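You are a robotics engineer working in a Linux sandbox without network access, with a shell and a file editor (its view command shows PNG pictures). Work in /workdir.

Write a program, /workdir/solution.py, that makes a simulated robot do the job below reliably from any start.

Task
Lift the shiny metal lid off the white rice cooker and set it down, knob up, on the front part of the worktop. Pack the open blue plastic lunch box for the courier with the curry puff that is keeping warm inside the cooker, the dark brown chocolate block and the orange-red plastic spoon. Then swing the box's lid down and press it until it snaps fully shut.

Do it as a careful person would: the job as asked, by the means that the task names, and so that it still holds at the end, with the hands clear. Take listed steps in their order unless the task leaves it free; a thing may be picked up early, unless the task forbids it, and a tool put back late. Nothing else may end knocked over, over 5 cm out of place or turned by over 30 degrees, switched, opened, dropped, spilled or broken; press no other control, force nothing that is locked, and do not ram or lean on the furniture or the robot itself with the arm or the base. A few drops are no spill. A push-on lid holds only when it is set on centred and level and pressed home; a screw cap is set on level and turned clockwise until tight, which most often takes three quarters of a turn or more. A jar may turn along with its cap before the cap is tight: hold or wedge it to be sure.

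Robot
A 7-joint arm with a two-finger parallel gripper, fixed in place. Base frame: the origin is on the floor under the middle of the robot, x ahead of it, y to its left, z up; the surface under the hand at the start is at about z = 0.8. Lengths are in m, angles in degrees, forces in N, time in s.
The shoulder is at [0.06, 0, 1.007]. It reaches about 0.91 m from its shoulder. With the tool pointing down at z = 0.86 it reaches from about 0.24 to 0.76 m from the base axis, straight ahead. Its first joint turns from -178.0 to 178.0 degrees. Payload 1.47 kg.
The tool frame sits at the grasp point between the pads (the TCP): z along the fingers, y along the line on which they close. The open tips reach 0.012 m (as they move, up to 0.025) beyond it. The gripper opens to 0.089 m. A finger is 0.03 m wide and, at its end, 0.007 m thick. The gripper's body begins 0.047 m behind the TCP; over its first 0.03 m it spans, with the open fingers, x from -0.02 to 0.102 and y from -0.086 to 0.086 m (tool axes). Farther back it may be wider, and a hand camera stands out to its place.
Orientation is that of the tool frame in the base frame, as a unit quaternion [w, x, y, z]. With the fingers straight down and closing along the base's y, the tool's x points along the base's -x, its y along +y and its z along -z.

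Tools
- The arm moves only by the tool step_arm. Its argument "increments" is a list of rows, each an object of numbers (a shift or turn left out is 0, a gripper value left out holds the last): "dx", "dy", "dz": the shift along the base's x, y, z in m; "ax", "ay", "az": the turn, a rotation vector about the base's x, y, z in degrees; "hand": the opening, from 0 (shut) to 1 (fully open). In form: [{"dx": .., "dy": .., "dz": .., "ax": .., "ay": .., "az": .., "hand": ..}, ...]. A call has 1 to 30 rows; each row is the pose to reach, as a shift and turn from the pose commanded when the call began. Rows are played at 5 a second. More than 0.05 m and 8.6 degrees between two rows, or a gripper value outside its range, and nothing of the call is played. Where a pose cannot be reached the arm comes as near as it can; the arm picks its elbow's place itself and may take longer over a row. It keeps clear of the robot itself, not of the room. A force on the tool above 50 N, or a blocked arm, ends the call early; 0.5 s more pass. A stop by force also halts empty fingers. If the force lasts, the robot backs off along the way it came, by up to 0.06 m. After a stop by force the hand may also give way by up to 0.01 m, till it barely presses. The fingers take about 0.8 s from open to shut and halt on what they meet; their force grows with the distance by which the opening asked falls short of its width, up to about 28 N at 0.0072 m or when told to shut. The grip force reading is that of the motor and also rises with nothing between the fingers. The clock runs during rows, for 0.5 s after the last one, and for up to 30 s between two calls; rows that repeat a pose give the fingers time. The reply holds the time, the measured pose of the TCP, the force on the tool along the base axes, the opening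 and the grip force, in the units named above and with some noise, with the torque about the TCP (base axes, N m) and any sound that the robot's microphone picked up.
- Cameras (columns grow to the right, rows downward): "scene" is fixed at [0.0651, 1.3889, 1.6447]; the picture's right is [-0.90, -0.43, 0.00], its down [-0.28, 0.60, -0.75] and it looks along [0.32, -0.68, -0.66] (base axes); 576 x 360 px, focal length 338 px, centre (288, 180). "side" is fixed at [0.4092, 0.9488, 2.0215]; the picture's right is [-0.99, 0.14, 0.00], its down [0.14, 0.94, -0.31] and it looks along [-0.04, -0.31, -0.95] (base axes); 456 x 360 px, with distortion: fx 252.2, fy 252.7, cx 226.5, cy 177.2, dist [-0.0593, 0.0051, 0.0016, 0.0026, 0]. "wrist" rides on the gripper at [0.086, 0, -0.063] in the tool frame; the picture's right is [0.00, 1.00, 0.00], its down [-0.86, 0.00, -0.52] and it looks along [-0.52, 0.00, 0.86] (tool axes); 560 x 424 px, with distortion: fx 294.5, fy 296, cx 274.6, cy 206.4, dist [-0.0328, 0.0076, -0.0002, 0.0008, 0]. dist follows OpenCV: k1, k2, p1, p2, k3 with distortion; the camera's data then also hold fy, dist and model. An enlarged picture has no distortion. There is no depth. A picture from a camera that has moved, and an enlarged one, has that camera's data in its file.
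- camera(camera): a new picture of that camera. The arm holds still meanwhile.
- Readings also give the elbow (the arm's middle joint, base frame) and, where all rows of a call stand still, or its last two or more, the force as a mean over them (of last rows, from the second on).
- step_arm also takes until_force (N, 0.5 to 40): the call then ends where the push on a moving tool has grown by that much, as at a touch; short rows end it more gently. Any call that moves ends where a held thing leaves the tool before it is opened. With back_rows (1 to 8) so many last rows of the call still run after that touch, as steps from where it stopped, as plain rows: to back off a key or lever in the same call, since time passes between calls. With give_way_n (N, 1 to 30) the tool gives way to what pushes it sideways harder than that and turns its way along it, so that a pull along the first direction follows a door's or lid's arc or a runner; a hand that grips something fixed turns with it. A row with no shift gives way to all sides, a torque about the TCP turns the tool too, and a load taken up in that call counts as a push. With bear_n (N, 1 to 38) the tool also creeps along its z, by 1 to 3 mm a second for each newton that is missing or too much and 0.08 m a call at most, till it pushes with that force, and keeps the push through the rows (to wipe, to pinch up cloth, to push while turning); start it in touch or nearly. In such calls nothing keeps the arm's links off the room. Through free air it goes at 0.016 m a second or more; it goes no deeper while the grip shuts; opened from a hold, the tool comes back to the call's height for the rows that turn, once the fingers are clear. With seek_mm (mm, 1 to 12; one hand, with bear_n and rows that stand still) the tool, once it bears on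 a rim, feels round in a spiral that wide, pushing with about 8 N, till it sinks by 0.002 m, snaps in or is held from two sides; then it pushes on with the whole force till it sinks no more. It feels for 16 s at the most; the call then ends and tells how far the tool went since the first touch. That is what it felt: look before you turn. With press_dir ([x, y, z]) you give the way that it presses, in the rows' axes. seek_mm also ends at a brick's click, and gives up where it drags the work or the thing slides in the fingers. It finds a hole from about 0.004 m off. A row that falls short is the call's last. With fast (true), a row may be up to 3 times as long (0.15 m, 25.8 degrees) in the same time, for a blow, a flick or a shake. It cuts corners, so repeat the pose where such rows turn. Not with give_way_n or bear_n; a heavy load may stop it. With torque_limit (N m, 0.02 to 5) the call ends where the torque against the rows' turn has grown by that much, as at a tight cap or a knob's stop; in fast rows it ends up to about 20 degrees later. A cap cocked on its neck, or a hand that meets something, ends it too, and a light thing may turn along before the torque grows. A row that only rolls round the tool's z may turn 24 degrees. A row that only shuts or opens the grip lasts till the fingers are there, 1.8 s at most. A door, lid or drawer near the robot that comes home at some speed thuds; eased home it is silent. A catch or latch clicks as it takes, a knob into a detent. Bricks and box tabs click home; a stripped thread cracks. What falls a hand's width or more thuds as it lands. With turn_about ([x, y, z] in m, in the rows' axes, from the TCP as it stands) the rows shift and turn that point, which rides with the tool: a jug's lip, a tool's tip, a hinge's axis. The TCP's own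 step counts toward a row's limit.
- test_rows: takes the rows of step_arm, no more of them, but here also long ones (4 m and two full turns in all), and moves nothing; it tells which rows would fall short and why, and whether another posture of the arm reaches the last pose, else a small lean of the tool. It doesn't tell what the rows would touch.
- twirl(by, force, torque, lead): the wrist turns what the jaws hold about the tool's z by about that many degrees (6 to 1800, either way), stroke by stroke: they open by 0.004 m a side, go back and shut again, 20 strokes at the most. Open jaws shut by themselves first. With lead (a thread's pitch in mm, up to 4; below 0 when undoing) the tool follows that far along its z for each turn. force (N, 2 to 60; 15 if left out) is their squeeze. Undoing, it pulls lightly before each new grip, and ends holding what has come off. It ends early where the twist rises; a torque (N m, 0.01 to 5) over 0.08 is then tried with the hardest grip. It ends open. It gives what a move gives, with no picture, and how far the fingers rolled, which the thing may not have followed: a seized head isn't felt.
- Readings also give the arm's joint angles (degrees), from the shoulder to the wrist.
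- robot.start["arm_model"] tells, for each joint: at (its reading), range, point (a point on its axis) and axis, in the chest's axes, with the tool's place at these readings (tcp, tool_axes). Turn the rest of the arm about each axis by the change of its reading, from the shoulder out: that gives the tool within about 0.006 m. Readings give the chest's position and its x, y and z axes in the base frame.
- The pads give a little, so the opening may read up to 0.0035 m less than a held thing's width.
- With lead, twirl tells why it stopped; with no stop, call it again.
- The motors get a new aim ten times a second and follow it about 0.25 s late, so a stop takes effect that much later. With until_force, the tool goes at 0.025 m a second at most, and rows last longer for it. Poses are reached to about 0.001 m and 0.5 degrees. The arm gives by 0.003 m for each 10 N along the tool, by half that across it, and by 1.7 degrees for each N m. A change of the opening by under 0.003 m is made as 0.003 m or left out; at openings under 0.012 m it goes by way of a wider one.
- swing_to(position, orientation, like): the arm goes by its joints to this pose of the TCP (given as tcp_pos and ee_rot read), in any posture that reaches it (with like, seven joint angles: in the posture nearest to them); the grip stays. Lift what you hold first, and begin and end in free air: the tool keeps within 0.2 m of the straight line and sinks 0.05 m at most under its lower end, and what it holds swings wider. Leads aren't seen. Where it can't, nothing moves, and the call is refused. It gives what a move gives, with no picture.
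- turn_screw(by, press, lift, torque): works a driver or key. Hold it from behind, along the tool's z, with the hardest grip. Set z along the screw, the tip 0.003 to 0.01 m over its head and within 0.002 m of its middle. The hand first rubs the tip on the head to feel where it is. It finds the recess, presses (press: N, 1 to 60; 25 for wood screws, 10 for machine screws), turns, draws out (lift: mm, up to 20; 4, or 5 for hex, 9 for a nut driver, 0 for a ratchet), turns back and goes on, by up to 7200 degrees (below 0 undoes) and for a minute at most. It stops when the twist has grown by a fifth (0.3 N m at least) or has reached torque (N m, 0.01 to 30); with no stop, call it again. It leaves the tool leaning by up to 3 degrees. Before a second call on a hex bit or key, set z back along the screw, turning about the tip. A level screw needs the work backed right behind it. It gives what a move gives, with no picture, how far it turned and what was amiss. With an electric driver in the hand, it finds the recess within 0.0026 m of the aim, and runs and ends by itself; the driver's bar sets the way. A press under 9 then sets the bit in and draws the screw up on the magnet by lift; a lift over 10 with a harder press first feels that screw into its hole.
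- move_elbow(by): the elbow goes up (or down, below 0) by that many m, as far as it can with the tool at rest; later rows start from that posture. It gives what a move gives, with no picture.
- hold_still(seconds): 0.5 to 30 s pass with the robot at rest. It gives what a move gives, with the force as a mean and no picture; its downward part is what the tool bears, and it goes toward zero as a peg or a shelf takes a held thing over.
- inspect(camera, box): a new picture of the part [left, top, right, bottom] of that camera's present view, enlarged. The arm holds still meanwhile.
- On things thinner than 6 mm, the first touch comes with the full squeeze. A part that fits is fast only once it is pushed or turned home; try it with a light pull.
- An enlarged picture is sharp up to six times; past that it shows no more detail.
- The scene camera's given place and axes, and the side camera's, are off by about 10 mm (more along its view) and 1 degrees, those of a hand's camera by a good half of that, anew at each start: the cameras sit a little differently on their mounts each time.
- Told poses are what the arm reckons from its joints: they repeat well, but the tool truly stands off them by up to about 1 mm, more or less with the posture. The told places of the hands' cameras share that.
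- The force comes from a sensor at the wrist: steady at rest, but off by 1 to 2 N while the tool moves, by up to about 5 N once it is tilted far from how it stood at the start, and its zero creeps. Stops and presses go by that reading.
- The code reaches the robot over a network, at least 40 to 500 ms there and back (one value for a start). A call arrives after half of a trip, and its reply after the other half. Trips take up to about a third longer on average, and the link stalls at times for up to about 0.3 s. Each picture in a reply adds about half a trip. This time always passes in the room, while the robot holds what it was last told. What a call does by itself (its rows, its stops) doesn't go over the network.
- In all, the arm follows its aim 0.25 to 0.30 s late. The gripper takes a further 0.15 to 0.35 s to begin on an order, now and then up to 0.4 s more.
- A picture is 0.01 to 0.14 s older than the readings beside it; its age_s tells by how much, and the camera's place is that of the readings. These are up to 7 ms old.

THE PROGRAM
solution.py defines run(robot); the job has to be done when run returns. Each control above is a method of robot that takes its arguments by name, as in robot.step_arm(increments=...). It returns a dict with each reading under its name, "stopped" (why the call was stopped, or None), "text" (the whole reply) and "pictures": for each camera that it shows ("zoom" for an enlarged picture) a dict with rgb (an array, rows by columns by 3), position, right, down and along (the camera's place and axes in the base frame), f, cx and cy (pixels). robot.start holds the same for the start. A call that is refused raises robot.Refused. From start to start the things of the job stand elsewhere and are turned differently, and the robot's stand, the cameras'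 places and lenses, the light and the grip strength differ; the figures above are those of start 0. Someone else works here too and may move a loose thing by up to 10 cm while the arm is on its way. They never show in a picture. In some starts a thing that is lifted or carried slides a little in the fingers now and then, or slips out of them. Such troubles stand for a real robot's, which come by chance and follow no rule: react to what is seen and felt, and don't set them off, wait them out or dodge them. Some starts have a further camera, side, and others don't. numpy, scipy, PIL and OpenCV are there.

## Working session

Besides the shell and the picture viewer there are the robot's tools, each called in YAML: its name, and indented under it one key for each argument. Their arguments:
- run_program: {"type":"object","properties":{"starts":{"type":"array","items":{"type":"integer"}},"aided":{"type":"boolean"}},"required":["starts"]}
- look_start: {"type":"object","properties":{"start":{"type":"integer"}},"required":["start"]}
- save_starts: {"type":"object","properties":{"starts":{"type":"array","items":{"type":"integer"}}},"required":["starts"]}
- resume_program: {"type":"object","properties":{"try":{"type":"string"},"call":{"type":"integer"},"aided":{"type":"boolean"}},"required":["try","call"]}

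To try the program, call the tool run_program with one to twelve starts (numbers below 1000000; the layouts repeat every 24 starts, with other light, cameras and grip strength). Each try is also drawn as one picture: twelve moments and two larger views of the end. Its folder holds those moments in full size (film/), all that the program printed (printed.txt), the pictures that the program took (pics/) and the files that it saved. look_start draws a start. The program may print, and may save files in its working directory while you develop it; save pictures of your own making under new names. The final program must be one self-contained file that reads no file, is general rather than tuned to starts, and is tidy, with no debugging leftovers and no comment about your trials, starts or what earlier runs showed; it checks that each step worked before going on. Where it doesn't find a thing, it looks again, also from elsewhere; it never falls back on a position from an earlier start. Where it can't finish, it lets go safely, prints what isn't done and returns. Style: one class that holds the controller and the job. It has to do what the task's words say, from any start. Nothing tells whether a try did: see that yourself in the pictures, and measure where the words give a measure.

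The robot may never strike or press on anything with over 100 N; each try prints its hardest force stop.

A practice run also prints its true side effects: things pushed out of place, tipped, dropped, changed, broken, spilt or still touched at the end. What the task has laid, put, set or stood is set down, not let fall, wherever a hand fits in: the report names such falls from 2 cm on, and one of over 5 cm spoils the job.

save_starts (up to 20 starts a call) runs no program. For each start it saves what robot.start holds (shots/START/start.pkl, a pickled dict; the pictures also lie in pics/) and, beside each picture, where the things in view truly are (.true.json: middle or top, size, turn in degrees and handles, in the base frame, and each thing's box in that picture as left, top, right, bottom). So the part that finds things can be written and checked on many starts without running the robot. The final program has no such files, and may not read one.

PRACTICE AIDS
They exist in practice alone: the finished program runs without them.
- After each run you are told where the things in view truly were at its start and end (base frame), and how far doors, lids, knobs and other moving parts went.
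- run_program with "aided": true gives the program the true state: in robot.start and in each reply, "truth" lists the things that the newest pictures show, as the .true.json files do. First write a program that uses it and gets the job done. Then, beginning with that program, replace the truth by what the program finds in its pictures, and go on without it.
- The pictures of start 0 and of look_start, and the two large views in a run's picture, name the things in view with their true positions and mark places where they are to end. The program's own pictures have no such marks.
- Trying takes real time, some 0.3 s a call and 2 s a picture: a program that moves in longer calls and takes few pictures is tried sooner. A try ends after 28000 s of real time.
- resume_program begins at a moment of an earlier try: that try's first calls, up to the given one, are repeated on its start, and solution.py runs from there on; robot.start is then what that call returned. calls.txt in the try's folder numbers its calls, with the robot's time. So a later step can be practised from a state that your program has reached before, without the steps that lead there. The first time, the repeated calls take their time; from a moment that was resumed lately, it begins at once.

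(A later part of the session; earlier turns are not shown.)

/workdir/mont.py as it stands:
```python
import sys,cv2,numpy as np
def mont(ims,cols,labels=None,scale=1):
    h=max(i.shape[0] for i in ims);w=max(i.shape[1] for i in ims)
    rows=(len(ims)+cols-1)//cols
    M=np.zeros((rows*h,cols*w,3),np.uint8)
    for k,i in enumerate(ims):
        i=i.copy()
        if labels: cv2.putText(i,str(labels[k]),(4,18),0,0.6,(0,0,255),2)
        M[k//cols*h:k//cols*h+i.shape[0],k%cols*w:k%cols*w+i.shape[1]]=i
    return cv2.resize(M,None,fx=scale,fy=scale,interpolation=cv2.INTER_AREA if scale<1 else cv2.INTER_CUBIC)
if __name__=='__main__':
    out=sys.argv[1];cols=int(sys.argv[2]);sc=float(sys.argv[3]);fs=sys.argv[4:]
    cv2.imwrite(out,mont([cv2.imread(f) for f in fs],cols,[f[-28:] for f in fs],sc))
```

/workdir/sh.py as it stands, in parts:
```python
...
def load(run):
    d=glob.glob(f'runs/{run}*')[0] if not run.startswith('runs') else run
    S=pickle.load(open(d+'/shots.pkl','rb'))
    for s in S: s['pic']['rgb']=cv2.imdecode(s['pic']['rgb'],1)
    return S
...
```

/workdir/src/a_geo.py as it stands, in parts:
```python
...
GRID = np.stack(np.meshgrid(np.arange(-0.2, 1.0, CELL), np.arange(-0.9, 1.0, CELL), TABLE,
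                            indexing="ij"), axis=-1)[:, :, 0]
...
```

```bash
cd /workdir && cat src/c_arm.py
```

```text
class LunchPacker:
    """The controller of the arm, what it knows of the room, and the job."""

    def __init__(self, robot):
        self.robot = robot
        self.things, self.last_places, self.failed_grasps, self.load = {}, {}, [], None
        self.mount, self.tint = [np.zeros(3), np.zeros(3)], None
        self.inward = self.edge = self.room = self.headroom = self.way_back = None
        self.survey_turns = cycle(np.array([0, 25, -20, 50]) * DEG)
        self.opening = robot.start["grip_width"]
        self.note(robot.start)
        model = robot.start["arm_model"]
        points, axes = np.array(model["point"]), np.array(model["axis"])
        hand = np.array(model["tcp"]) - points[5]
        self.shoulder = points[1] + robot.start["chest position"]
        self.upper_arm, self.forearm = norm(points[3] - points[1]), norm(points[5] - points[3])
        self.upper_arm_bend = np.arccos(unit(points[3] - points[1]) @ axes[2])
        self.forearm_bend = np.arccos(unit(points[5] - points[3]) @ axes[4])
        camera = robot.start["pictures"]["wrist"]
        self.pictures = [make_view(camera, (self.pos, self.rot))]
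        self.camera_place = (camera["position"] - self.pos) @ self.rot
        self.camera_axis = camera["along"] @ self.rot
        self.hand_length = hand @ axes[6]
        self.wrist_offset = norm(hand - self.hand_length * axes[6])

    # ------------------------------------------------------------ moving

    def note(self, reply):
        self.reply = reply
        self.pos = np.array(reply["tcp_pos"])
        self.rot = Rotation.from_quat(np.roll(reply["ee_rot"], -1)).as_matrix()

    def follow(self, poses, pace=0.035, **guards):
        """Move through the poses in even rows. False if the arm was stopped on the way."""
        start, rows, (pos, rot) = [(self.pos, self.rot)], [], (self.pos, self.rot)
        for goal, goal_rot in poses:
            twist = Rotation.from_matrix(goal_rot @ rot.T).as_rotvec()
            count = int(max(norm(goal - pos) / pace, norm(twist) / (7 * DEG))) + 1
            rows += [(pos + (goal - pos) * k / count, turn(twist * k / count) @ rot)
                     for k in range(1, count + 1)]
            pos, rot = goal, goal_rot
        for first in range(0, len(rows), 22):
            increments = []
            for pos, rot in rows[first:first + 22]:
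                twist = Rotation.from_matrix(rot @ self.rot.T).as_rotvec(degrees=True)
                values = np.r_[pos - self.pos, twist].tolist()
                increments.append(dict(zip(("dx", "dy", "dz", "ax", "ay", "az"), values)))
            self.note(self.robot.step_arm(increments=increments + increments[-1:], **guards))
            if self.reply["stopped"]:
                reached = np.argmin([norm(pos - self.pos) + 0.1 * np.abs(rot - self.rot).max() for pos, rot in rows])
                self.way_back = (start + rows[:reached])[:-4:-1]
                return False
        return True

    def go(self, *poses, pace=0.035):
        """Move through free air."""
        if not self.follow(poses, pace):
            reason = self.reply["stopped"]
            if "blocked" in reason:
                self.follow(self.way_back, 0.02)
            raise RuntimeError(reason)
        if norm(self.pos - poses[-1][0]) > 0.008:
            raise RuntimeError("the arm fell short of its aim")

    def shift(self, step, pace=0.035):
        self.go((self.pos + step, self.rot), pace=pace)

    def touch(self, goal, rot, force):
        """Creep toward the goal. True if the tool met something on the way."""
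        return not self.follow([(goal, rot)], 0.005, until_force=force)

    def grip(self, opening, **options):
        row = {"hand": float(np.clip(opening / FULL_OPENING, 0, 1))}
        self.note(self.robot.step_arm(increments=[row, row], **options))
        self.opening = opening

    def squeeze(self, width, force=6.1, stiffness=1400):
        """Close on soft food of about this width until it is held with about this force."""
        opening = width
        for _ in range(7):
            if abs(opening - self.opening) < SMALLEST_GRIP_STEP:
                self.grip(max(opening, self.opening) + 2 * SMALLEST_GRIP_STEP)
            self.grip(opening)
            self.note(self.robot.hold_still(seconds=0.5))
            lacking = force - self.reply["grasp_force"]
            opening -= max(lacking, -2) / stiffness
            if abs(lacking) < 0.9 or opening < width - 0.014:
                return

    def swing(self, pos, rot):
        """Go to a pose by the joints and arrive with the elbow up; failing that, go straight."""
        quaternion = np.roll(Rotation.from_matrix(rot).as_quat(), 1)
        try:
            self.note(self.robot.swing_to(position=pos.tolist(), orientation=quaternion.tolist(),
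                                          like=(self.posture(pos, rot).joints / DEG).tolist()))
        except self.robot.Refused:
            self.follow([(pos, rot)])
        if self.reply["stopped"]:
            raise RuntimeError(self.reply["stopped"])

    def polar(self, pos, rot, wrist_angle):
        """A pose as radius, bearing, yaw and lean, all seen from the shoulder."""
        out = flat(pos - self.shoulder)
        lean, yaw = lean_and_yaw(spin(-azimuth(out)) @ rot)
        return np.array([norm(out), azimuth(out), wrap(yaw + wrist_angle) - wrist_angle, lean[0], lean[1]])

    def travel(self, pos, rot):
        """Go to a pose by the clearest route, and a low one if the hand carries something."""
        start = self.polar(self.pos, self.rot, self.reply["joint angles"][6] * DEG)
        goal = self.polar(pos, rot, self.posture(pos, rot).joints[6])
        radii = [np.inf] + [radius for radius in (0.5, 0.42, 0.34, 0.28) if radius < max(start[0], goal[0]) - 0.03]
        poses = min((self.plan_route(start, goal, radius, pos[2]) for radius in radii),
                    key=lambda route: route.cost).poses
        legs = np.array_split(np.arange(len(poses)), len(poses) // 16 + 1)
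        for leg in legs:
            self.go(*(poses[k] for k in leg))
            if abs(self.reply["joint angles"][2]) > (10 if leg is legs[-1] and not self.load else 28):
                self.swing(*poses[leg[-1]])

    # ---------------------------------------------------------- planning

    def posture(self, pos, rot):
        """With the elbow up: the wrist's place, the forearm's way and the joint angles."""
        axis, forearm = rot[..., 2], unit(flat(pos - self.shoulder))
        for _ in range(6):
            across = unit(forearm - dot(forearm, axis)[..., None] * axis)
            wrist = pos - self.hand_length * axis - self.wrist_offset * across - self.shoulder
            span = norm(wrist)
            slope = np.arcsin(wrist[..., 2] / span)
            rise = slope - corner_angle(span, self.forearm, self.upper_arm) - self.forearm_bend
            forearm = unit(flat(wrist)) * np.cos(rise)[..., None] + UP * np.sin(rise)[..., None]
        stoop = np.pi / 2 - slope - corner_angle(span, self.upper_arm, self.forearm) - self.upper_arm_bend
        left = unit(np.cross(UP, forearm))
        joints = [azimuth(wrist), stoop, 0 * stoop, np.pi / 2 - rise - stoop,
                  np.arctan2(dot(axis, left), dot(axis, np.cross(left, forearm))), np.arccos(dot(forearm, axis)),
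                  np.arctan2(-dot(across, rot[..., 1]), dot(across, rot[..., 0]))]
        return SimpleNamespace(wrist=wrist + self.shoulder, forearm=forearm, joints=np.array(joints))

    def strain(self, pos, rot):
        """A cost for poses near the ends of the arm's reach or of its wrist's ranges."""
        arm = self.posture(pos, rot)
        wrist, (bend, roll) = arm.wrist - self.shoulder, arm.joints[5:] / DEG
        ahead = dot(wrist, unit(flat(pos - self.shoulder)))
        return (shortfall(0.035, self.upper_arm + self.forearm - norm(wrist)) + shortfall(0.125, ahead)
                + excess(22, bend) ** 2 / 20 + excess(np.abs(roll), 152) ** 2 / 2)

    def distances(self, name, points):
        """Signed distances from points to one of the known things."""
        thing = self.things[name]
        local = into(thing, points)
        if name == "box":
            taper = np.clip((BOX_RIM - local[..., 2:]) / (BOX_RIM - BOX_FLOOR), 0, 1) * 0.011
            outer = prism_distance(local, BOX_HALF - taper, 0, BOX_RIM, 0.02)
            inner = prism_distance(local, BOX_HALF - taper - 0.003, -1, 2, 0.02)
            on_flap = (local - HINGE) @ flap_axes(thing.tilt) + flat(HINGE)
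            flap = np.maximum(prism_distance(on_flap, BOX_HALF, 0, FLAP_DEPTH, 0.02),
                              -prism_distance(on_flap, BOX_HALF - 0.009, -1, FLAP_DEPTH - 0.009, 0.02))
            return np.minimum(np.maximum(outer, -inner), flap)
        if name == "cooker":
            body = np.minimum(cylinder_distance(local, COOKER_RADIUS, 0, POT_RIM),
                              cylinder_distance(local, LEVER_REACH, 0, LEVER_TOP))
            return np.maximum(body, np.minimum(POT_RADIUS - norm(flat(local)), local[..., 2] - POT_FLOOR + 0.02))
        if name == "lid":
            return np.minimum(cylinder_distance(local, LID_RADIUS, 0, thing.at[2] + 0.02),
                              cylinder_distance(local, 0.04, 0, thing.at[2] + LID_HEIGHT))
        size = SIZES[name]
        return prism_distance(local, size[:2] / 2, 0, thing.at[2] + size[2], size[1] / 3)

    def crowding(self, points, margin, ignore=None):
        """A cost for each set of points that comes near known things, clutter or the robot's foot."""
        low, high = points.reshape(-1, 3).min(axis=0), points.reshape(-1, 3).max(axis=0)
        foot = cylinder_distance(points - flat(self.shoulder), 0.08, 0, self.shoulder[2] + 0.06)
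        cost = shortfall(0.02, foot.min(axis=-1))
        cost += 0.1 * shortfall(0.02, on_map(self.headroom, points).min(axis=-1))
        for name, thing in self.things.items():
            apart = norm(flat(np.clip(thing.at, low, high) - thing.at))
            if name != ignore and apart < (0.22 if name in ("box", "cooker", "lid") else 0.1):
                cost += shortfall(margin, self.distances(name, points).min(axis=-1))
        return cost

    def pose_cost(self, pos, rot, points, margin, ignore=None):
        """The cost of a tool pose for the joints, for these points on the hand and for the forearm."""
        arm = self.posture(pos, rot)
        side = unit(np.cross(UP, arm.forearm))
        underside = np.stack([arm.wrist - arm.forearm * back + side * out - UP * (0.06 - abs(out) / 3)
                              for back in (0, 0.06, 0.12, 0.18) for out in (-0.08, 0, 0.08)], axis=-2)
        body = np.concatenate([placed(points, pos, rot), underside], axis=-2)
        return self.crowding(body, margin, ignore) + self.strain(pos, rot)

    def approach_cost(self, pos, rot, away, points, margin, ignore):
        """The cost of coming down to a hover that lies away from the pose, and on to the pose."""
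        way = np.stack([pos + away * share for share in (0, 0.2, 0.45, 0.7, 1)] + [pos + away + UP * 0.05])
        return self.pose_cost(way, np.broadcast_to(rot, way.shape + (3,)), points, margin, ignore).max(axis=0)

    def plan_route(self, start, goal, radius, end_height):
        """Poses that draw in to the radius, swing across and reach out, no higher than they must."""
        corners = [start] + [np.r_[min(end[0], radius), end[1:]] for end in (start, goal)] + [goal]
        states = [start]
        for a, b in zip(corners, corners[1:]):
            lengths = np.abs(b - a) * [1, max(a[0], b[0]), 0.23, 0.25, 0.25]
            length = max(norm(lengths[:2]), norm(lengths[2:]) + 0.23 * abs(b[1] - a[1]))
            states += list(np.linspace(a, b, int(np.ceil(length / 0.026 - 0.02)) + 1)[1:])
        reach, bearing, yaw, lean_x, lean_y = np.array(states + [goal]).T
        rot = spin(bearing) @ turn(vec(lean_x, lean_y, 0)) @ attitude(yaw)
        heights = np.sort(np.r_[self.pos[2], end_height, TABLE + np.geomspace(0.085, 0.42, 22)])
        pos = flat(self.shoulder) + (heading(bearing) * reach[:, None])[:, None] + UP * heights[:, None]
        rots = np.broadcast_to(rot[:, None], pos.shape + (3,))
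        points = outline(self.reply["grip_width"], self.load)
        low_parts = placed(points[points[:, 2] > 0], pos, rots)
        lowest = low_parts[..., 2].min(axis=-1)
        cost = (self.pose_cost(pos, rots, points[points[:, 2] <= 0], 0.026) + 0.3
                + self.crowding(low_parts, 0.014 if self.load else 0.03))
        if self.load:
            over_edge = excess(0.03, self.depth(pos + apply(rots, self.load.foot)))
            cost += shortfall(BOX_RIM + 0.012, lowest) + 40 * (lowest - TABLE) + 150 * over_edge
        else:
            cost += 60 * excess(TABLE + 0.1, lowest)
        levels, total = cheapest_profile(cost, heights, *np.searchsorted(heights, [self.pos[2], end_height]))
        poses = [(pos[k, level], rot[k]) for k, level in enumerate(levels)]
        return SimpleNamespace(poses=poses + [(vec(*pos[-1, 0, :2], end_height), rot[-1])], cost=total)

    def plan_grasp(self, name):
        """The best tool pose at which to close on an item, and the width to expect."""
        thing, style = self.things[name], GRASPS[name]
        options = []
        for yaw, width in grip_lines(name, thing):
            points = hand_points(width + style.spare)

            def pose(skew, lean, roll, along, yaw=yaw, width=width):
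                pitch = np.copysign(np.interp(np.abs(lean), (0, 1), style.pitch), lean)
                return grip_pose(name, thing, attitude(yaw + skew, pitch, roll), width, along)

            def cost(skew, lean, roll, along, pose=pose, points=points):
                pos, rot = pose(skew, lean, roll, along)
                return (self.approach_cost(pos, rot, -rot[..., 2] * HOVER, points, 0.012, name)
                        + 10 * (skew / style.skew) ** 2 + 15 * (roll / style.roll) ** 2 + 6 * lean ** 2
                        + 1e4 * (along - style.along[1]) ** 2)

            best, value = search(cost, [(-style.skew, style.skew), (-1, 1), (-style.roll, style.roll), style.along[::2]])
            failures = sum(np.cos(yaw - failed) > 0.9 for failed in self.failed_grasps)
            options.append(SimpleNamespace(pose=pose(*best), width=width, cost=value, rank=value + 200 * width + 20 * failures))
        return min(options, key=lambda option: option.rank)

    def plan_knob_grasp(self):
        """The grasp on the lid's knob that leans so as to reach the best spot for the lid."""
        lid, width = self.things["lid"], 2 * KNOB_RADIUS
        swings = np.array([0, -20, 20, -45, 45]) * DEG
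        options = []
        for pitch in (20, 34, 6):
            rot = attitude(azimuth(lid.at - self.shoulder) + swings, pitch * DEG)
            pos = grip_pose("lid", lid, rot, width)[0]
            costs = self.approach_cost(pos, rot, -rot[..., 2] * HOVER, hand_points(0.07), 0.012, "lid")
            costs += self.strain(pos + UP * 0.06, rot) + 3 * np.abs(swings) + abs(pitch - 20) / 5
            pose = pos[costs.argmin()], rot[costs.argmin()]
            spot = self.plan_lid_spot(as_load("lid", lid, pose, width))
            options.append(SimpleNamespace(pose=pose, width=width, cost=costs.min() + spot.cost))
        return min(options, key=lambda option: option.cost)

    def plan_packing(self, name):
        """The best tool pose at which to let the held item go in the box, and the item's place."""
        box, load = self.things["box"], self.load
        slots, points = np.array(SLOTS[name]), outline(load.width + RELEASE_SPARE * 0.8, load)

        def pose(x, y, yaw):
            rot = spin(box.yaw + yaw) @ load.rot
            return out_of(box, vec(x, y, BOX_FLOOR)) - apply(rot, load.foot), rot

        def cost(x, y, yaw):
            pos, rot = pose(x, y, yaw)
            local = into(box, placed(load.points, pos, rot))
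            total = shortfall(0.007, -prism_distance(local, BOX_INNER, -1, 2, 0.015).max(axis=-1))
            if name != "spoon":
                total += 0.3 * shortfall(0, SPOON_LANE - local[..., 1].max(axis=-1))
            return (total + self.approach_cost(pos, rot, UP * HOVER, points, 0.005, name)
                    + 150 * norm(np.c_[x, y][:, None] - slots).min(axis=-1))

        found = [search(cost, [(-0.07, 0.07), (-0.04, 0.04), (yaw - np.pi / 2, yaw + np.pi / 2)])
                 for yaw in (0, np.pi)]
        (x, y, yaw), value = min(found, key=lambda option: option[1])
        place = posed(out_of(box, [x, y, BOX_FLOOR]), box.yaw + yaw)
        return SimpleNamespace(pose=pose(x, y, yaw), place=place, cost=value)

    def plan_lid_spot(self, load):
        """The roomiest spot in the front part of the worktop at which the lid can be set down."""
        cooker, along = self.things["cooker"].at, np.cross(UP, self.inward)
        bare = GRID[(self.room > 0) & (self.depth(GRID) > 0)]
        toward_open_end = along * np.sign(along @ (bare.mean(axis=0) - cooker))
        off_middle, aside = np.abs(self.depth(GRID) - LID_DEPTH), (cooker - GRID) @ toward_open_end
        usable = (self.room > LID_RADIUS - 0.01) & (off_middle < 0.125) & (aside < 0.17)
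        if not usable.any():
            raise RuntimeError("no free spot for the lid")
        spots = GRID[usable]
        cost = (shortfall(0.016, self.room - LID_RADIUS) + 20 * off_middle + 450 * excess(off_middle, 0.056)
                + 450 * excess(aside, 0.11) + 30 * excess(-aside, 0.4))[usable]
        gaps = [norm(flat(spots - cooker)) - COOKER_RADIUS]
        for name in self.things.keys() - {"lid", "cooker"}:
            heights = [0.005, 0.04, 0.13, 0.17] if name == "box" else [0.005]
            gaps.append(self.distances(name, spots[:, None] + vec(0, 0, heights)).min(axis=-1))
        for gap in gaps:
            cost += shortfall(0.018, gap - LID_RADIUS) + 120 * excess(0.08, gap - LID_RADIUS)
        swing = np.repeat(np.array([0, -20, 20, -45, 45]) * DEG, len(spots))
        spots, cost = np.tile(spots, (5, 1)), np.tile(cost, 5) + 3 * np.abs(swing)
        rot = spin(azimuth(spots - self.shoulder) + swing) @ load.rot
        pos = spots - apply(rot, load.foot)
        cost += self.strain(pos, rot) + self.strain(pos + UP * HOVER, rot)
        best = np.argsort(cost)[np.unique(np.geomspace(1, len(cost), 400).astype(int)) - 1]
        cost = cost[best] + self.approach_cost(pos[best], rot[best], UP * HOVER, hand_points(0.06), 0.02, "lid")
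        best = best[cost.argmin()]
        return SimpleNamespace(pose=(pos[best], rot[best]), cost=cost.min(), place=posed(spots[best]))

    def plan_swing(self):
        """Tool poses that put the shut fingers behind the box's lid and walk it down."""
        box = self.things["box"]
        angles = np.r_[box.tilt, np.linspace(box.tilt, 12 * DEG, 14)]
        gaps = np.r_[0.034, np.full(14, 0.006)]
        tips = HINGE + apply(flap_axes(angles), vec(0, -0.115, FLAP_DEPTH + gaps))
        points = hand_points(0)

        def poses(x, yaw, pitch, roll):
            rot = attitude(yaw + azimuth(box.at - self.shoulder), pitch, roll)
            return out_of(box, tips + vec(x, 0, 0)[..., None, :]) - tip_reach(0) * rot[..., None, :, 2], rot

        def cost(x, yaw, pitch, roll):
            pos, rot = poses(x, yaw, pitch, roll)
            total = 8 * (pitch ** 2 + roll ** 2) / 0.2 + 1500 * x ** 2 + 6 * np.sin(
                azimuth(rot[..., 0]) - box.yaw) ** 2
            for k in (0, 4, 8, 14):
                total += self.pose_cost(pos[:, k], rot, points, 0.02, "box")
                on_flap = (into(box, placed(points[points[:, 2] < -0.02], pos[:, k], rot)) - HINGE
                           ) @ flap_axes(angles[k]) + flat(HINGE)
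                total += shortfall(0.008, prism_distance(on_flap, BOX_HALF, 0, FLAP_DEPTH).min(axis=-1))
            return total + self.strain(pos[:, 0] + UP * 0.08, rot)

        found = [search(cost, [(-0.06, 0.06), (yaw - np.pi / 2, yaw + np.pi / 2), (-0.45, 0.45), (-0.45, 0.45)])
                 for yaw in (-np.pi / 2, np.pi / 2)]
        best, value = min(found, key=lambda option: option[1])
        pos, rot = poses(*best)
        return SimpleNamespace(way=pos, rot=rot, cost=value)

    def plan_press(self):
        """The tool pose at which the shut fingers rest over the catch of the shut box."""
        tip = out_of(self.things["box"], [0, -0.052, HINGE[2] + FLAP_DEPTH])

        def pose(yaw, pitch, roll):
            rot = attitude(yaw, pitch, roll)
            return flat(tip - tip_reach(0) * rot[..., 2]) + vec(0, 0, tip[2] + lowest_tip(rot, 0)), rot

        def cost(yaw, pitch, roll):
            return (self.approach_cost(*pose(yaw, pitch, roll), UP * 0.04, hand_points(0), 0.02, "box")
                    + 100 * (pitch ** 2 + roll ** 2) + np.abs(wrap(yaw - azimuth(self.rot[:, 0]))))

        return pose(*search(cost, [(-np.pi, np.pi), (-0.4, 0.4), (-0.4, 0.4)])[0])

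    def plan_view(self, target, distance, slant=12 * DEG):
        """A tool pose from which the hand's camera looks down on the target, clear of the fingers."""
        bearing = azimuth(target - self.shoulder)

        def pose(yaw, pitch, roll):
            rot = attitude(bearing + yaw, pitch, roll)
            sight = apply(rot, turn([0, slant, 0]) @ self.camera_axis)
            return target - sight * distance - apply(rot, self.camera_place), rot, sight

        def cost(yaw, pitch, roll):
            pos, rot, sight = pose(yaw, pitch, roll)
            return (self.pose_cost(pos, rot, outline(FULL_OPENING, self.load), 0.035)
                    + 200 * (1 + sight[..., 2]) + np.abs(yaw) + 10 * roll ** 2)

        best, value = search(cost, [(-2.2, 2.2), (-10 * DEG, 50 * DEG), (-0.4, 0.4)], 15)
        return SimpleNamespace(pose=pose(*best)[:2], cost=value)
```

```bash
cd /workdir && cat src/d_look.py src/y_dev.py src/z_run.py build.sh rep.sh showmap.py
```

```text
    # ----------------------------------------------------------- looking

    def take_picture(self):
        return make_view(self.robot.camera(camera="wrist")["pictures"]["wrist"], (self.pos, self.rot))

    def develop(self, view):
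        """A view with its camera's true place, the pixels that the hand hides and its colour masks."""
        view = remounted(view, *self.mount)
        view.hidden = silhouette(view, [placed(part, *view.tool) for part in finger_parts(self.reply["grip_width"])])
        view.hidden[[0, -1]] = view.hidden[:, [0, -1]] = True
        view.masks = colour_masks(view, self.tint)
        return view

    def look(self):
        return self.develop(self.take_picture())

    def depth(self, points):
        """How far points lie behind the worktop's front edge."""
        return points @ self.inward - self.edge

    def footing(self, view, pixel, height):
        """The place on the pot's floor, the box's floor or the worktop under a thing seen at this pixel."""
        in_pot, in_box, on_table = (flat(cast(view, pixel, floor + height)) + UP * floor
                                    for floor in (POT_FLOOR, BOX_FLOOR, TABLE))
        if "cooker" in self.things and norm(flat(in_pot - self.things["cooker"].at)) < POT_RADIUS:
            return in_pot
        return in_box if np.all(np.abs(into(self.things["box"], in_box)[:2]) < BOX_HALF) else on_table

    def may_lie_at(self, place):
        """Whether a place is within reach, on the worktop and not under the cooker or its lid."""
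        covered = any(self.distances(name, place + UP * 0.005) < 0 for name in self.things.keys() & {"lid", "cooker"})
        return norm(place - self.shoulder) < REACH and self.depth(place) > -0.02 and not covered

    def match_item(self, view, name):
        """The best match for an item among the patches of its colour that lie in the open or in the pot."""
        colour, hidden = view.masks[name], view.hidden | (grown(view.masks["spoon"], 2) & (name != "spoon"))
        if name == "curry puff":
            mouths = [out_of(self.things["box"], rounded_rectangle(BOX_HALF - 0.004, 0.02, BOX_RIM)),
                      out_of(self.things["cooker"], ring(POT_RADIUS - 0.003, POT_RIM))]
            colour = colour | (view.masks["yellow"] & silhouette(view, mouths))
        open_ground = view.masks["pale"] | view.masks["box"]
        yaws = np.arange(0, np.pi if name == "chocolate" else 2 * np.pi, np.pi / 4)
        matches = []
        for blob, middle in blobs(colour & ~hidden, 40):
            at = self.footing(view, middle, SIZES[name][2] / 2)
            size = blob.sum() / max(silhouette(view, solids(name, posed(at))).sum(), 1)
            around = grown(blob, 7) & ~grown(blob, 4) & ~hidden
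            in_the_open = np.sum(around & open_ground) > 0.45 * np.sum(around)
            if 0.25 < size < 3 and self.may_lie_at(at) and (in_the_open or at[2] == POT_FLOOR):
                blob = trimmed(view, blob)
                level = fit_level(view, name, blob, hidden, [posed(at, yaw) for yaw in yaws])
                matches.append(level)
                if name == "spoon" and level and level.score < 0.88 and level.shown > 0.8:
                    matches.append(self.match_propped(level, blob))
        return best_of(matches)

    def match_propped(self, level, blob):
        """The spoon lying on other things, if that explains the blob clearly better than lying level."""
        before = self.things.get("spoon")
        propped = fit_propped(level, blob, [before]) if hasattr(before, "view") else None
        if not propped or propped.score < 0.82:
            propped = fit_propped(level, blob, [])
        return propped if propped.score > level.score + 0.05 and propped.at[2] > level.at[2] + 0.008 else None

    def match_box(self, view):
        """The best match for the box, with its lid open or down."""
        matches = []
        for blob, middle in blobs(grown(view.masks["box"], 3, -3), 2500):
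            at = cast(view, middle, BOX_RIM) - UP * (BOX_RIM - TABLE)
            guesses = [posed(at - heading(yaw + np.pi / 2) * 0.05, yaw, FLAP_OPEN) for yaw in np.arange(12) * np.pi / 6]
            matches.append(fit_level(view, "box", blob, view.hidden, guesses))
            if "box" in self.things:
                matches.append(fit_level(view, "box", blob, view.hidden, [posed(at, self.things["box"].yaw, FLAP_AJAR)]))
        return best_of(matches)

    def match_lid(self, view):
        """The best match for the upright lid, on the cooker or on the worktop."""
        on_cooker = norm(flat(GRID - self.things["cooker"].at)) < 0.12
        places = [flat(GRID[peak(metal_discs([view], foot) * allowed)]) + UP * foot
                  for foot, allowed in ((LID_SEAT, on_cooker), (TABLE, ~on_cooker))]
        return best_of([fit_lid(view, place) for place in places])

    def spot(self, name, view=None):
        """Look for a thing and note its pose. False if it is not in plain view."""
        view = view or self.look()
        if name == "curry puff":
            sheet = patch(flat(self.things["cooker"].at) + UP * POT_RIM, POT_RADIUS + 0.11, 0.0015)
            rim = circle_scores([view], sheet, POT_RADIUS)
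            if rim.max() > 0.8:
                self.things["cooker"] = posed(sheet[peak(rim)])
        match = (self.match_item(view, name) if name in SIZES
                 else self.match_box(view) if name == "box" else self.match_lid(view))
        if not is_plain(match):
            return False
        if name == "chocolate" and name in self.things:
            match.yaw = self.things[name].yaw + wrap(2 * (match.yaw - self.things[name].yaw)) / 2
        self.things[name] = match
        return True

    def box_is_in_place(self):
        """Whether the box, seen from close by, stands where it was."""
        view, box = self.look(), self.things["box"]
        blue = grown(view.masks["box"], -2, 2)
        wider = [part[:, None] + block(*[(-0.008, 0.008)] * 3) for part in solids("box", box)]
        allowed = silhouette(view, [part.reshape(-1, 3) for part in wider])
        tray = silhouette(view, [out_of(box, rounded_rectangle(BOX_INNER, 0.02, BOX_RIM))]) & ~view.hidden
        strays = sum(np.sum(blob & ~allowed) for blob, _ in blobs(blue, 2500) if np.any(blob & allowed))
        return strays < 1200 and np.sum(tray & blue) >= 0.3 * np.sum(tray)

    def search_places(self, name):
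        """Places at which to look for a thing: where it was last, around the box, then all along the worktop."""
        box = self.things["box"]
        last = self.things[name].at if name in self.things else self.last_places.get(name, box.at)
        free = GRID[(self.headroom > 0.05) & (np.abs(self.depth(GRID) - 0.2) < 0.1) & (norm(GRID - self.shoulder) < 0.72)]
        places = [last]
        for place in [box.at, out_of(box, [0, 0.22, TABLE])] + list(free[np.argsort(norm(free - last))][::7]):
            if norm(flat(np.array(places) - place)).min() > 0.17 and on_map(self.headroom, place) > 0:
                places.append(place)
        return places

    def find(self, name):
        """Look down on a thing; where it does not show, look elsewhere and from higher up."""
        if not self.load and self.opening < FULL_OPENING:
            self.grip(FULL_OPENING)
        places = self.search_places(name)
        near = 0.33 if name in ("box", "curry puff") else 0.26
        for place, distance in [(places[0], near)] + [(place, 0.42) for place in places]:
            plan = self.plan_view(place, distance)
            if plan.cost < UNSAFE:
                self.travel(*plan.pose)
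                if self.spot(name):
                    return
        raise RuntimeError(f"cannot find the {name}")

    def look_around(self, bearing, height, attitudes):
        """Pictures from one place high over the worktop, with the hand at each yaw and pitch."""
        eye, pictures = flat(self.shoulder) + heading(bearing) * 0.38 + UP * height, []
        for yaw, pitch in attitudes:
            rot = attitude(bearing + yaw * DEG, pitch * DEG)
            self.swing(eye - rot @ self.camera_place, rot)
            pictures.append(self.take_picture())
        return pictures

    def middle_bearing(self, pictures):
        """The bearing halfway between the box and the bare worktop within reach."""
        self.tint = worktop_tint(pictures)
        views = [self.develop(picture) for picture in pictures]
        ways = GRID - self.shoulder
        total = 1e-3 * unit(self.pos - self.shoulder)
        for kind in ("box", "worktop"):
            cells = (votes(views, [grown(view.masks[kind], -4) for view in views]) > 0.5) & (norm(ways) < 0.7)
            total += unit(flat(ways[cells].sum(axis=0))) * min(cells.sum() / 200, 1)
        return azimuth(total)

    def calibrate(self, pictures):
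        """Find how the hand's camera truly sits, and with it the box. Gives the corrected views."""
        self.tint, self.mount = worktop_tint(pictures), [mount_shift(pictures), np.zeros(3)]
        matches = [self.match_box(self.develop(picture)) for picture in pictures]
        best = best_of(matches)
        if not is_plain(best):
            raise RuntimeError("cannot find the box")
        agreeing = [match for match in matches if is_plain(match) and not has_moved(best, match, 0.02, 8 * DEG)]
        self.mount[1], self.things["box"] = mount_twist(agreeing)
        return [self.develop(picture) for picture in pictures]

    def map_clutter(self, views):
        """Map how far each place is from unknown things: on the worktop, and a hand's width over it."""
        known = [part for name in self.things.keys() - {"lid", "cooker"} for part in solids(name, self.things[name])]
        clear = [view.masks["pale"] | (grown(silhouette(view, known), 7) & ~view.hidden) for view in views]
        from_cooker = flat(GRID - self.things["cooker"].at)
        cooker = norm(from_cooker) < np.where(from_cooker @ self.inward < -0.03, LEVER_REACH + 0.025, COOKER_RADIUS)
        maps = []
        for height in (TABLE, TABLE + 0.06):
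            bare = votes(views, clear, height) > 0.3 * votes(views, [~view.hidden for view in views], height)
            maps.append(signed_distance(grown(bare | cooker | (self.depth(GRID) < 0.02), 2, -2)))
        self.room, self.headroom = maps

    def find_cooker(self, views):
        """Take a close look at the likeliest metal discs in the views until one is the cooker's lid."""
        discs = metal_discs(views, LID_SEAT) * (self.depth(GRID) > 0.1) * (norm(GRID - self.shoulder) < REACH)
        while discs.max() > 0.4:
            at = flat(GRID[peak(discs)]) + UP * LID_SEAT
            self.things["cooker"] = posed(at)
            self.map_clutter(views)
            self.travel(*self.plan_view(at, 0.28).pose)
            if self.spot("lid"):
                self.things["cooker"] = posed(self.things["lid"].at)
                return self.map_clutter(views)
            discs[norm(flat(GRID - at)) < 0.08] = 0
        raise RuntimeError("cannot find the cooker")

    def survey(self):
        """Calibrate the hand's camera, find the things of the job and map the worktop."""
        self.grip(FULL_OPENING)
        out = flat(self.pos - self.shoulder)
        self.follow([(self.pos - unit(out) * excess(norm(out), 0.4) + UP * excess(SURVEY_HEIGHT - 0.05, self.pos[2]), self.rot)])
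        self.pictures += self.look_around(azimuth(out), SURVEY_HEIGHT + 0.04, [(0, 24)])
        bearing = self.middle_bearing(self.pictures) + next(self.survey_turns)
        self.pictures += self.look_around(bearing, SURVEY_HEIGHT, [(0, 24), (75, 55), (0, 55), (-75, 55)])
        views = self.calibrate(self.pictures)
        self.inward, self.edge = front_edge(views)
        for name in ("chocolate", "spoon"):
            match = best_of([self.match_item(view, name) for view in views])
            if is_plain(match):
                self.things[name] = posed(match.at, match.yaw)
        self.find_cooker(views)
        self.last_places["curry puff"] = flat(self.things["cooker"].at) + UP * POT_FLOOR


import pickle, time, traceback
class Dev(LunchPacker):
    def __init__(self, robot):
        self.shots = []; self.log = open('log.txt', 'w'); self.t0 = time.process_time(); self.costs = []; self.tag = 'survey'
        super().__init__(robot)
        self.keep('start', robot.start)
    def say(self, *a):
        print(*a, file=self.log, flush=True)
    def recover(self):
        self.say('RECOVER', traceback.format_exc().strip().split('\n')[-1][:150]); super().recover()
    def note(self, reply):
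        super().note(reply)
        extra = [l for l in reply['text'].split('\n') if l.startswith('heard')]
        self.say(f"  t{reply['clock']:.0f}", reply['tcp_pos'], 'F', reply['force'], 'w', reply['grip_width'], reply['grasp_force'], [int(j) for j in reply['joint angles']], (reply['stopped'] or '').replace('the force on the tool changed by as much as was asked', 'touch').split('; the commanded')[0], *extra)
    def keep(self, tag, r):
        pic = dict(r['pictures']['wrist']); pic['rgb'] = cv2.imencode('.png', pic['rgb'])[1]
        things = {k: (t.at, t.yaw, t.tilt, t.roll) for k, t in self.things.items()}
        self.shots.append(dict(tag=tag, cam='wrist', pic=pic, truth=r.get('truth'), pos=self.pos, rot=self.rot, width=self.reply['grip_width'], load=self.load and vars(self.load), things=things, clock=self.reply['clock']))
        self.say('PIC', len(self.shots) - 1, tag)
    def take_picture(self):
        r = self.robot.camera(camera='wrist'); self.keep(self.tag, r)
        return make_view(r['pictures']['wrist'], (self.pos, self.rot))
    def look_around(self, *a):
        self.tag = 'survey'; return super().look_around(*a)
    def spot(self, name, view=None):
        self.tag = 'spot ' + name; old = self.things.get(name); t0 = time.process_time()
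        ok = super().spot(name, view); t = self.things.get(name)
        if ok: self.say('SEEN', name, np.round(t.at, 4), round(t.yaw / DEG), round(t.tilt / DEG), f'score {t.score:.2f} shown {t.shown:.2f}', old and ('MOVED' if has_moved(old, t, 0.012, 12 * DEG) else '') + f' d {norm(t.at - old.at) * 1000:.0f}', f'{time.process_time() - t0:.1f}s')
        else: self.say('UNSEEN', name)
        return ok
    def box_is_in_place(self):
        self.tag = 'check box'; ok = super().box_is_in_place(); self.say('BOX', 'ok' if ok else 'MOVED'); return ok
    def survey(self):
        super().survey()
        self.say('SURVEY', np.round(self.mount[0] * 1000, 1), np.round(self.mount[1] / DEG, 2), self.tint, round(azimuth(self.inward) / DEG), self.edge, {k: (np.round(t.at, 3).tolist(), round(t.yaw / DEG)) for k, t in self.things.items()})
        pickle.dump((self.room, self.headroom, self.inward, self.edge), open('maps.pkl', 'wb'))
    def travel(self, pos, rot):
        t = time.process_time(); super().travel(pos, rot); self.say(f'TRAVEL {time.process_time() - t:.1f}s', self.load and self.load.name)
    def run(self):
        try: super().run()
        finally:
            pickle.dump(self.shots, open('shots.pkl', 'wb'))
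            print(' '.join(self.costs), f"cpu {time.process_time() - self.t0:.0f} t {self.reply['clock']:.0f}")

def _wrap(name):
    def f(self, *a):
        t = time.process_time(); p = getattr(LunchPacker, name)(self, *a)
        rot = p.rot if hasattr(p, 'rot') else p.pose[1]; pos = p.way[0] if hasattr(p, 'way') else p.pose[0]
        s = self.polar(pos, rot, self.posture(pos, rot).joints[6])
        a = [x for x in a if isinstance(x, str)]
        self.say('PLAN', name, *a, f'cost {p.cost:.1f}', np.round(pos, 3), 'r %.2f' % s[0], 'yaw,lean', np.round(s[2:] / DEG), f'{time.process_time() - t:.1f}s')
        if name != 'plan_view' and (name != 'plan_lid_spot' or self.load): self.costs.append(f"{name[5:7]}{(a[0][:2] if a else '')}={p.cost:.0f}")
        return p
    return f
for _n in ('plan_grasp', 'plan_knob_grasp', 'plan_packing', 'plan_lid_spot', 'plan_swing', 'plan_view'):
    setattr(Dev, _n, _wrap(_n))

def run(robot):
    Dev(robot).run()


def run(robot):
    LunchPacker(robot).run()
#!/bin/bash
# usage: build.sh truth|dev|final
cd /workdir/src
case $1 in
truth) cat a_geo.py c_arm.py e_job.py x_truth.py > ../solution.py;;
dev) cat a_geo.py b_vision.py c_arm.py d_look.py e_job.py y_dev.py > ../solution.py;;
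final) cat a_geo.py b_vision.py c_arm.py d_look.py e_job.py z_run.py > ../solution.py;;
esac
python3 -m py_compile ../solution.py
#!/bin/bash
# usage: rep.sh NNN  -> unusual log lines
for d in runs/$1*; do echo == $d $(tail -1 $d/printed.txt | cut -c1-150); grep -E "UNSEEN|MOVED|RECOVER|stopped|thud" $d/log.txt | grep -v -E "touch$|touch heard: click" | cut -c1-${2:-160}; done
import sys,pickle,glob,cv2,numpy as np
from mont import mont
import solution as S
ims=[];labs=[]
for d in sorted(glob.glob(f'runs/{sys.argv[1]}*')):
    try: room,head,inward,edge=pickle.load(open(d+'/maps.pkl','rb'))
    except Exception: continue
    im=np.zeros(room.shape+(3,),np.uint8); im[room>0]=(0,160,0); im[head>0]+=np.array((90,60,60),np.uint8)
    dep=S.GRID@inward-edge; im[np.abs(dep)<0.004]=(0,0,255)
    sh=pickle.load(open(d+'/shots.pkl','rb'))
    T=[s for s in sh if s['tag']=='spot curry puff']
    for k,(at,yaw,tilt,roll) in (T[0] if T else sh[-1])['things'].items():
        c=np.rint((at[:2]-S.GRID[0,0,:2])/S.CELL).astype(int); r={'lid':20,'cooker':25,'box':18}.get(k,4)
        cv2.circle(im,(int(c[1]),int(c[0])),r,(255,255,255),1)
    c=np.rint((np.array([0.06,0])-S.GRID[0,0,:2])/S.CELL).astype(int); cv2.circle(im,(int(c[1]),int(c[0])),4,(0,255,255),-1)
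    ims.append(np.ascontiguousarray(im[::-1,::-1])); labs.append(d[5:])
cv2.imwrite('v/a.png',mont(ims,4,labs,1.0))
```

```bash
cd /workdir && python3 showmap.py 024 && ./rep.sh 024 130 | head -70
```

```text
== runs/024_start10 kn=47 li=44 grcu=11 pacu=1 grch=0 pach=0 grsp=0 pasp=1 sw=5 cpu 35 t 307
UNSEEN lid
== runs/024_start14 kn=4 li=1 grcu=11 pacu=0 grch=32 pach=0 grsp=0 grsp=0 grsp=0 pasp=0 sw=0 cpu 46 t 356
RECOVER RuntimeError: missed the spoon
SEEN spoon [ 0.5653 -0.055   0.8   ] 194 0 score 0.94 shown 1.00 MOVED d 81 0.1s
== runs/024_start15 kn=11 li=6 kn=6 kn=6 kn=6 kn=6 kn=6 kn=6 kn=6 kn=6 cpu 42 t 460
UNSEEN lid
UNSEEN lid
UNSEEN lid
UNSEEN lid
UNSEEN lid
UNSEEN lid
RECOVER RuntimeError: cannot find the lid
UNSEEN lid
UNSEEN lid
UNSEEN lid
UNSEEN lid
UNSEEN lid
UNSEEN lid
UNSEEN lid
RECOVER RuntimeError: cannot find the lid
UNSEEN lid
UNSEEN lid
UNSEEN lid
UNSEEN lid
UNSEEN lid
UNSEEN lid
UNSEEN lid
RECOVER RuntimeError: cannot find the lid
UNSEEN lid
UNSEEN lid
UNSEEN lid
UNSEEN lid
UNSEEN lid
UNSEEN lid
UNSEEN lid
UNSEEN lid
UNSEEN lid
UNSEEN lid
UNSEEN lid
RECOVER RuntimeError: cannot find the lid
UNSEEN lid
UNSEEN lid
UNSEEN lid
UNSEEN lid
UNSEEN lid
UNSEEN lid
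UNSEEN lid
RECOVER RuntimeError: cannot find the lid
UNSEEN lid
UNSEEN lid
UNSEEN lid
UNSEEN lid
UNSEEN lid
UNSEEN lid
UNSEEN lid
RECOVER RuntimeError: cannot find the lid
UNSEEN lid
UNSEEN lid
UNSEEN lid
UNSEEN lid
UNSEEN lid
UNSEEN lid
UNSEEN lid
RECOVER RuntimeError: cannot find the lid
UNSEEN lid
UNSEEN lid
UNSEEN lid
UNSEEN lid
UNSEEN lid
```

View /workdir/v/a.png

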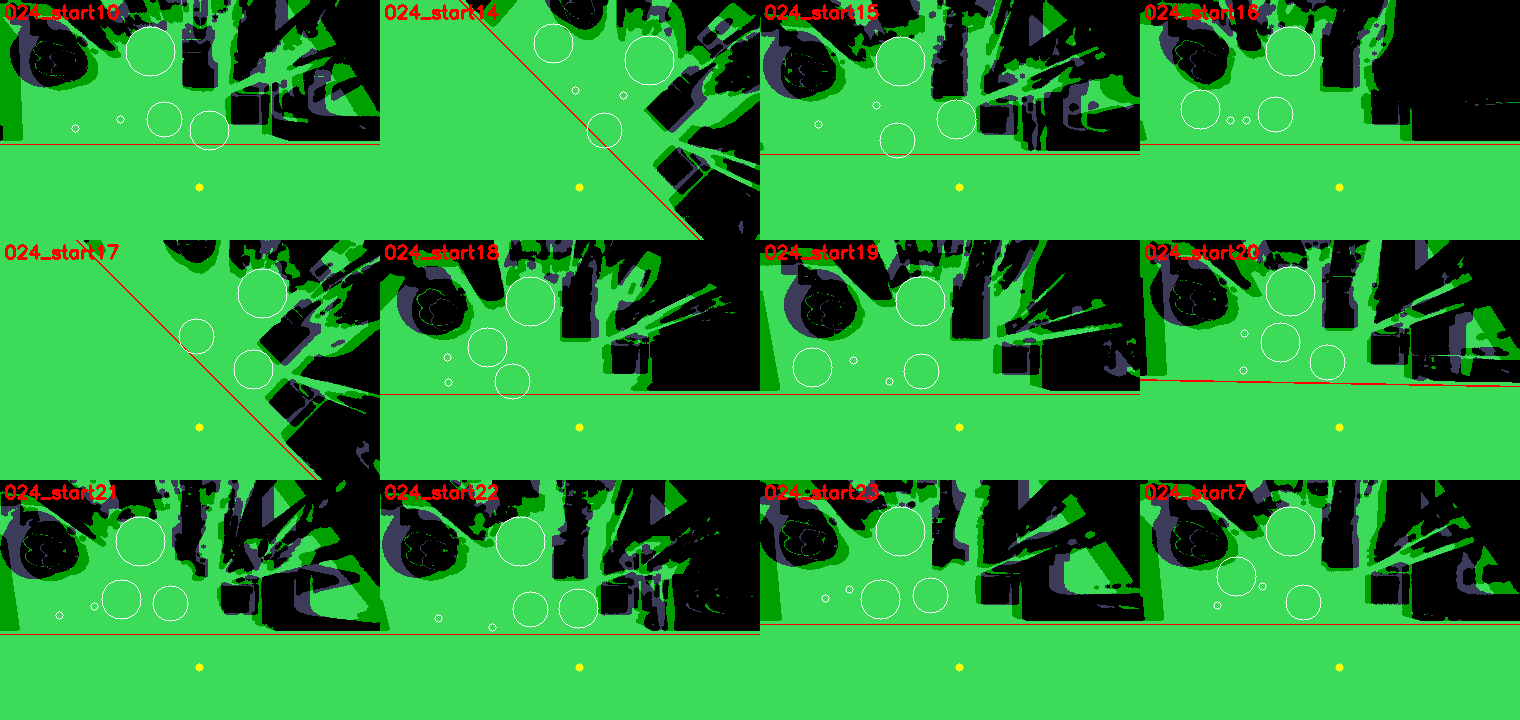

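View /workdir/start0/pics/000_scene.png

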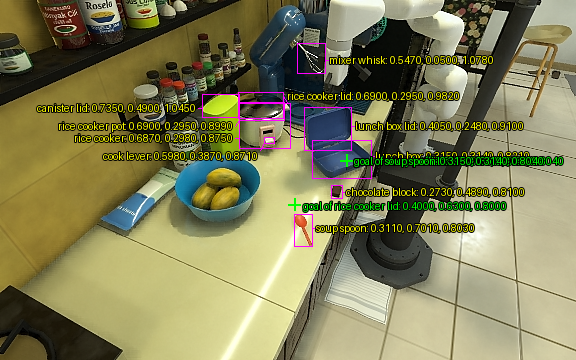

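```bash
cd /workdir && cat > t_open.py <<'EOF'
import pickle,glob,numpy as np, solution as S
for d in sorted(glob.glob('runs/02[124]*')):
    try: room,head,inward,edge=pickle.load(open(d+'/maps.pkl','rb'))
    except Exception: continue
    sh=pickle.load(open(d+'/shots.pkl','rb'))
    T=[s for s in sh if 'cooker' in s['things']]
    cooker=T[-1]['things']['cooker'][0]
    along=np.cross(S.UP,inward); dep=S.GRID@inward-edge
    old=along@(S.GRID[(room>0)&(dep>0)].mean(0)-cooker)
    m=(room>S.LID_RADIUS)&(np.abs(dep-S.LID_DEPTH)<0.06)
    a=(S.GRID[m]-cooker)@along
    print(d[5:], 'old %.2f'%old, 'new %.2f'%a.mean(), 'min %.2f max %.2f'%(a.min(),a.max()), m.sum())
EOF
python3 t_open.py; for s in 14 16 17 18; do echo "== $s"; grep -n -E "RECOVER|MOVED" runs/024_start$s/log.txt; done
```

```text
021_start1 old 0.20 new 0.35 min -0.30 max 0.93 4930
021_start2 old 0.05 new 0.23 min -0.31 max 0.70 4154
021_start3 old 0.07 new 0.25 min -0.31 max 0.82 4613
022_start0 old 0.01 new 0.21 min -0.31 max 0.70 4000
022_start10 old -0.05 new 0.26 min -0.30 max 0.75 3129
022_start11 old -0.10 new 0.18 min -0.30 max 0.70 3848
022_start12 old 0.11 new 0.26 min -0.30 max 0.75 4430
022_start13 old -0.15 new 0.19 min -0.30 max 0.70 3806
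022_start3 old 0.04 new 0.22 min -0.31 max 0.71 4284
022_start4 old 0.10 new 0.26 min -0.30 max 0.75 4462
022_start5 old 0.10 new 0.26 min -0.30 max 0.75 4413
022_start6 old 0.22 new 0.31 min -0.31 max 0.96 5160
022_start7 old 0.02 new 0.23 min -0.30 max 0.75 2924
022_start8 old 0.13 new 0.28 min -0.30 max 0.80 4698
022_start9 old 0.07 new 0.24 min -0.31 max 0.75 4267
024_start10 old -0.05 new 0.20 min -0.30 max 0.75 3908
024_start14 old 0.01 new 0.20 min -0.30 max 0.70 3678
024_start15 old -0.08 new 0.20 min -0.29 max 0.70 3797
024_start16 old 0.12 new 0.25 min -0.30 max 0.75 4457
024_start17 old -0.01 new 0.20 min -0.30 max 0.72 3906
024_start18 old 0.04 new 0.24 min -0.31 max 0.75 4295
024_start19 old 0.08 new 0.27 min -0.30 max 0.80 4306
024_start20 old -0.03 new 0.15 min -0.31 max 0.62 3285
024_start21 old -0.14 new 0.17 min -1.12 max 0.70 4062
024_start22 old -0.02 new 0.21 min -0.30 max 0.70 3839
024_start23 old -0.08 new 0.20 min -0.30 max 0.70 4046
024_start7 old 0.02 new 0.17 min -0.30 max 0.72 3752
== 14
131:RECOVER RuntimeError: missed the spoon
139:SEEN spoon [ 0.5653 -0.055   0.8   ] 194 0 score 0.94 shown 1.00 MOVED d 81 0.1s
== 16
73:RECOVER RuntimeError: the hand met something over the curry puff
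81:SEEN curry puff [0.7451 0.2645 0.842 ] 181 0 score 0.88 shown 1.00 MOVED d 30 0.1s
== 17
117:RECOVER RuntimeError: missed the chocolate
136:SEEN chocolate [ 0.8083 -0.0403  0.8   ] -17 0 score 0.91 shown 1.00 MOVED d 98 0.1s
== 18
103:RECOVER RuntimeError: missed the chocolate
111:SEEN chocolate [0.4617 0.719  0.8   ] 62 0 score 0.95 shown 0.88 MOVED d 79 0.1s
122:RECOVER RuntimeError: the hand met something over the chocolate
135:RECOVER RuntimeError: the hand met something over the chocolate
```

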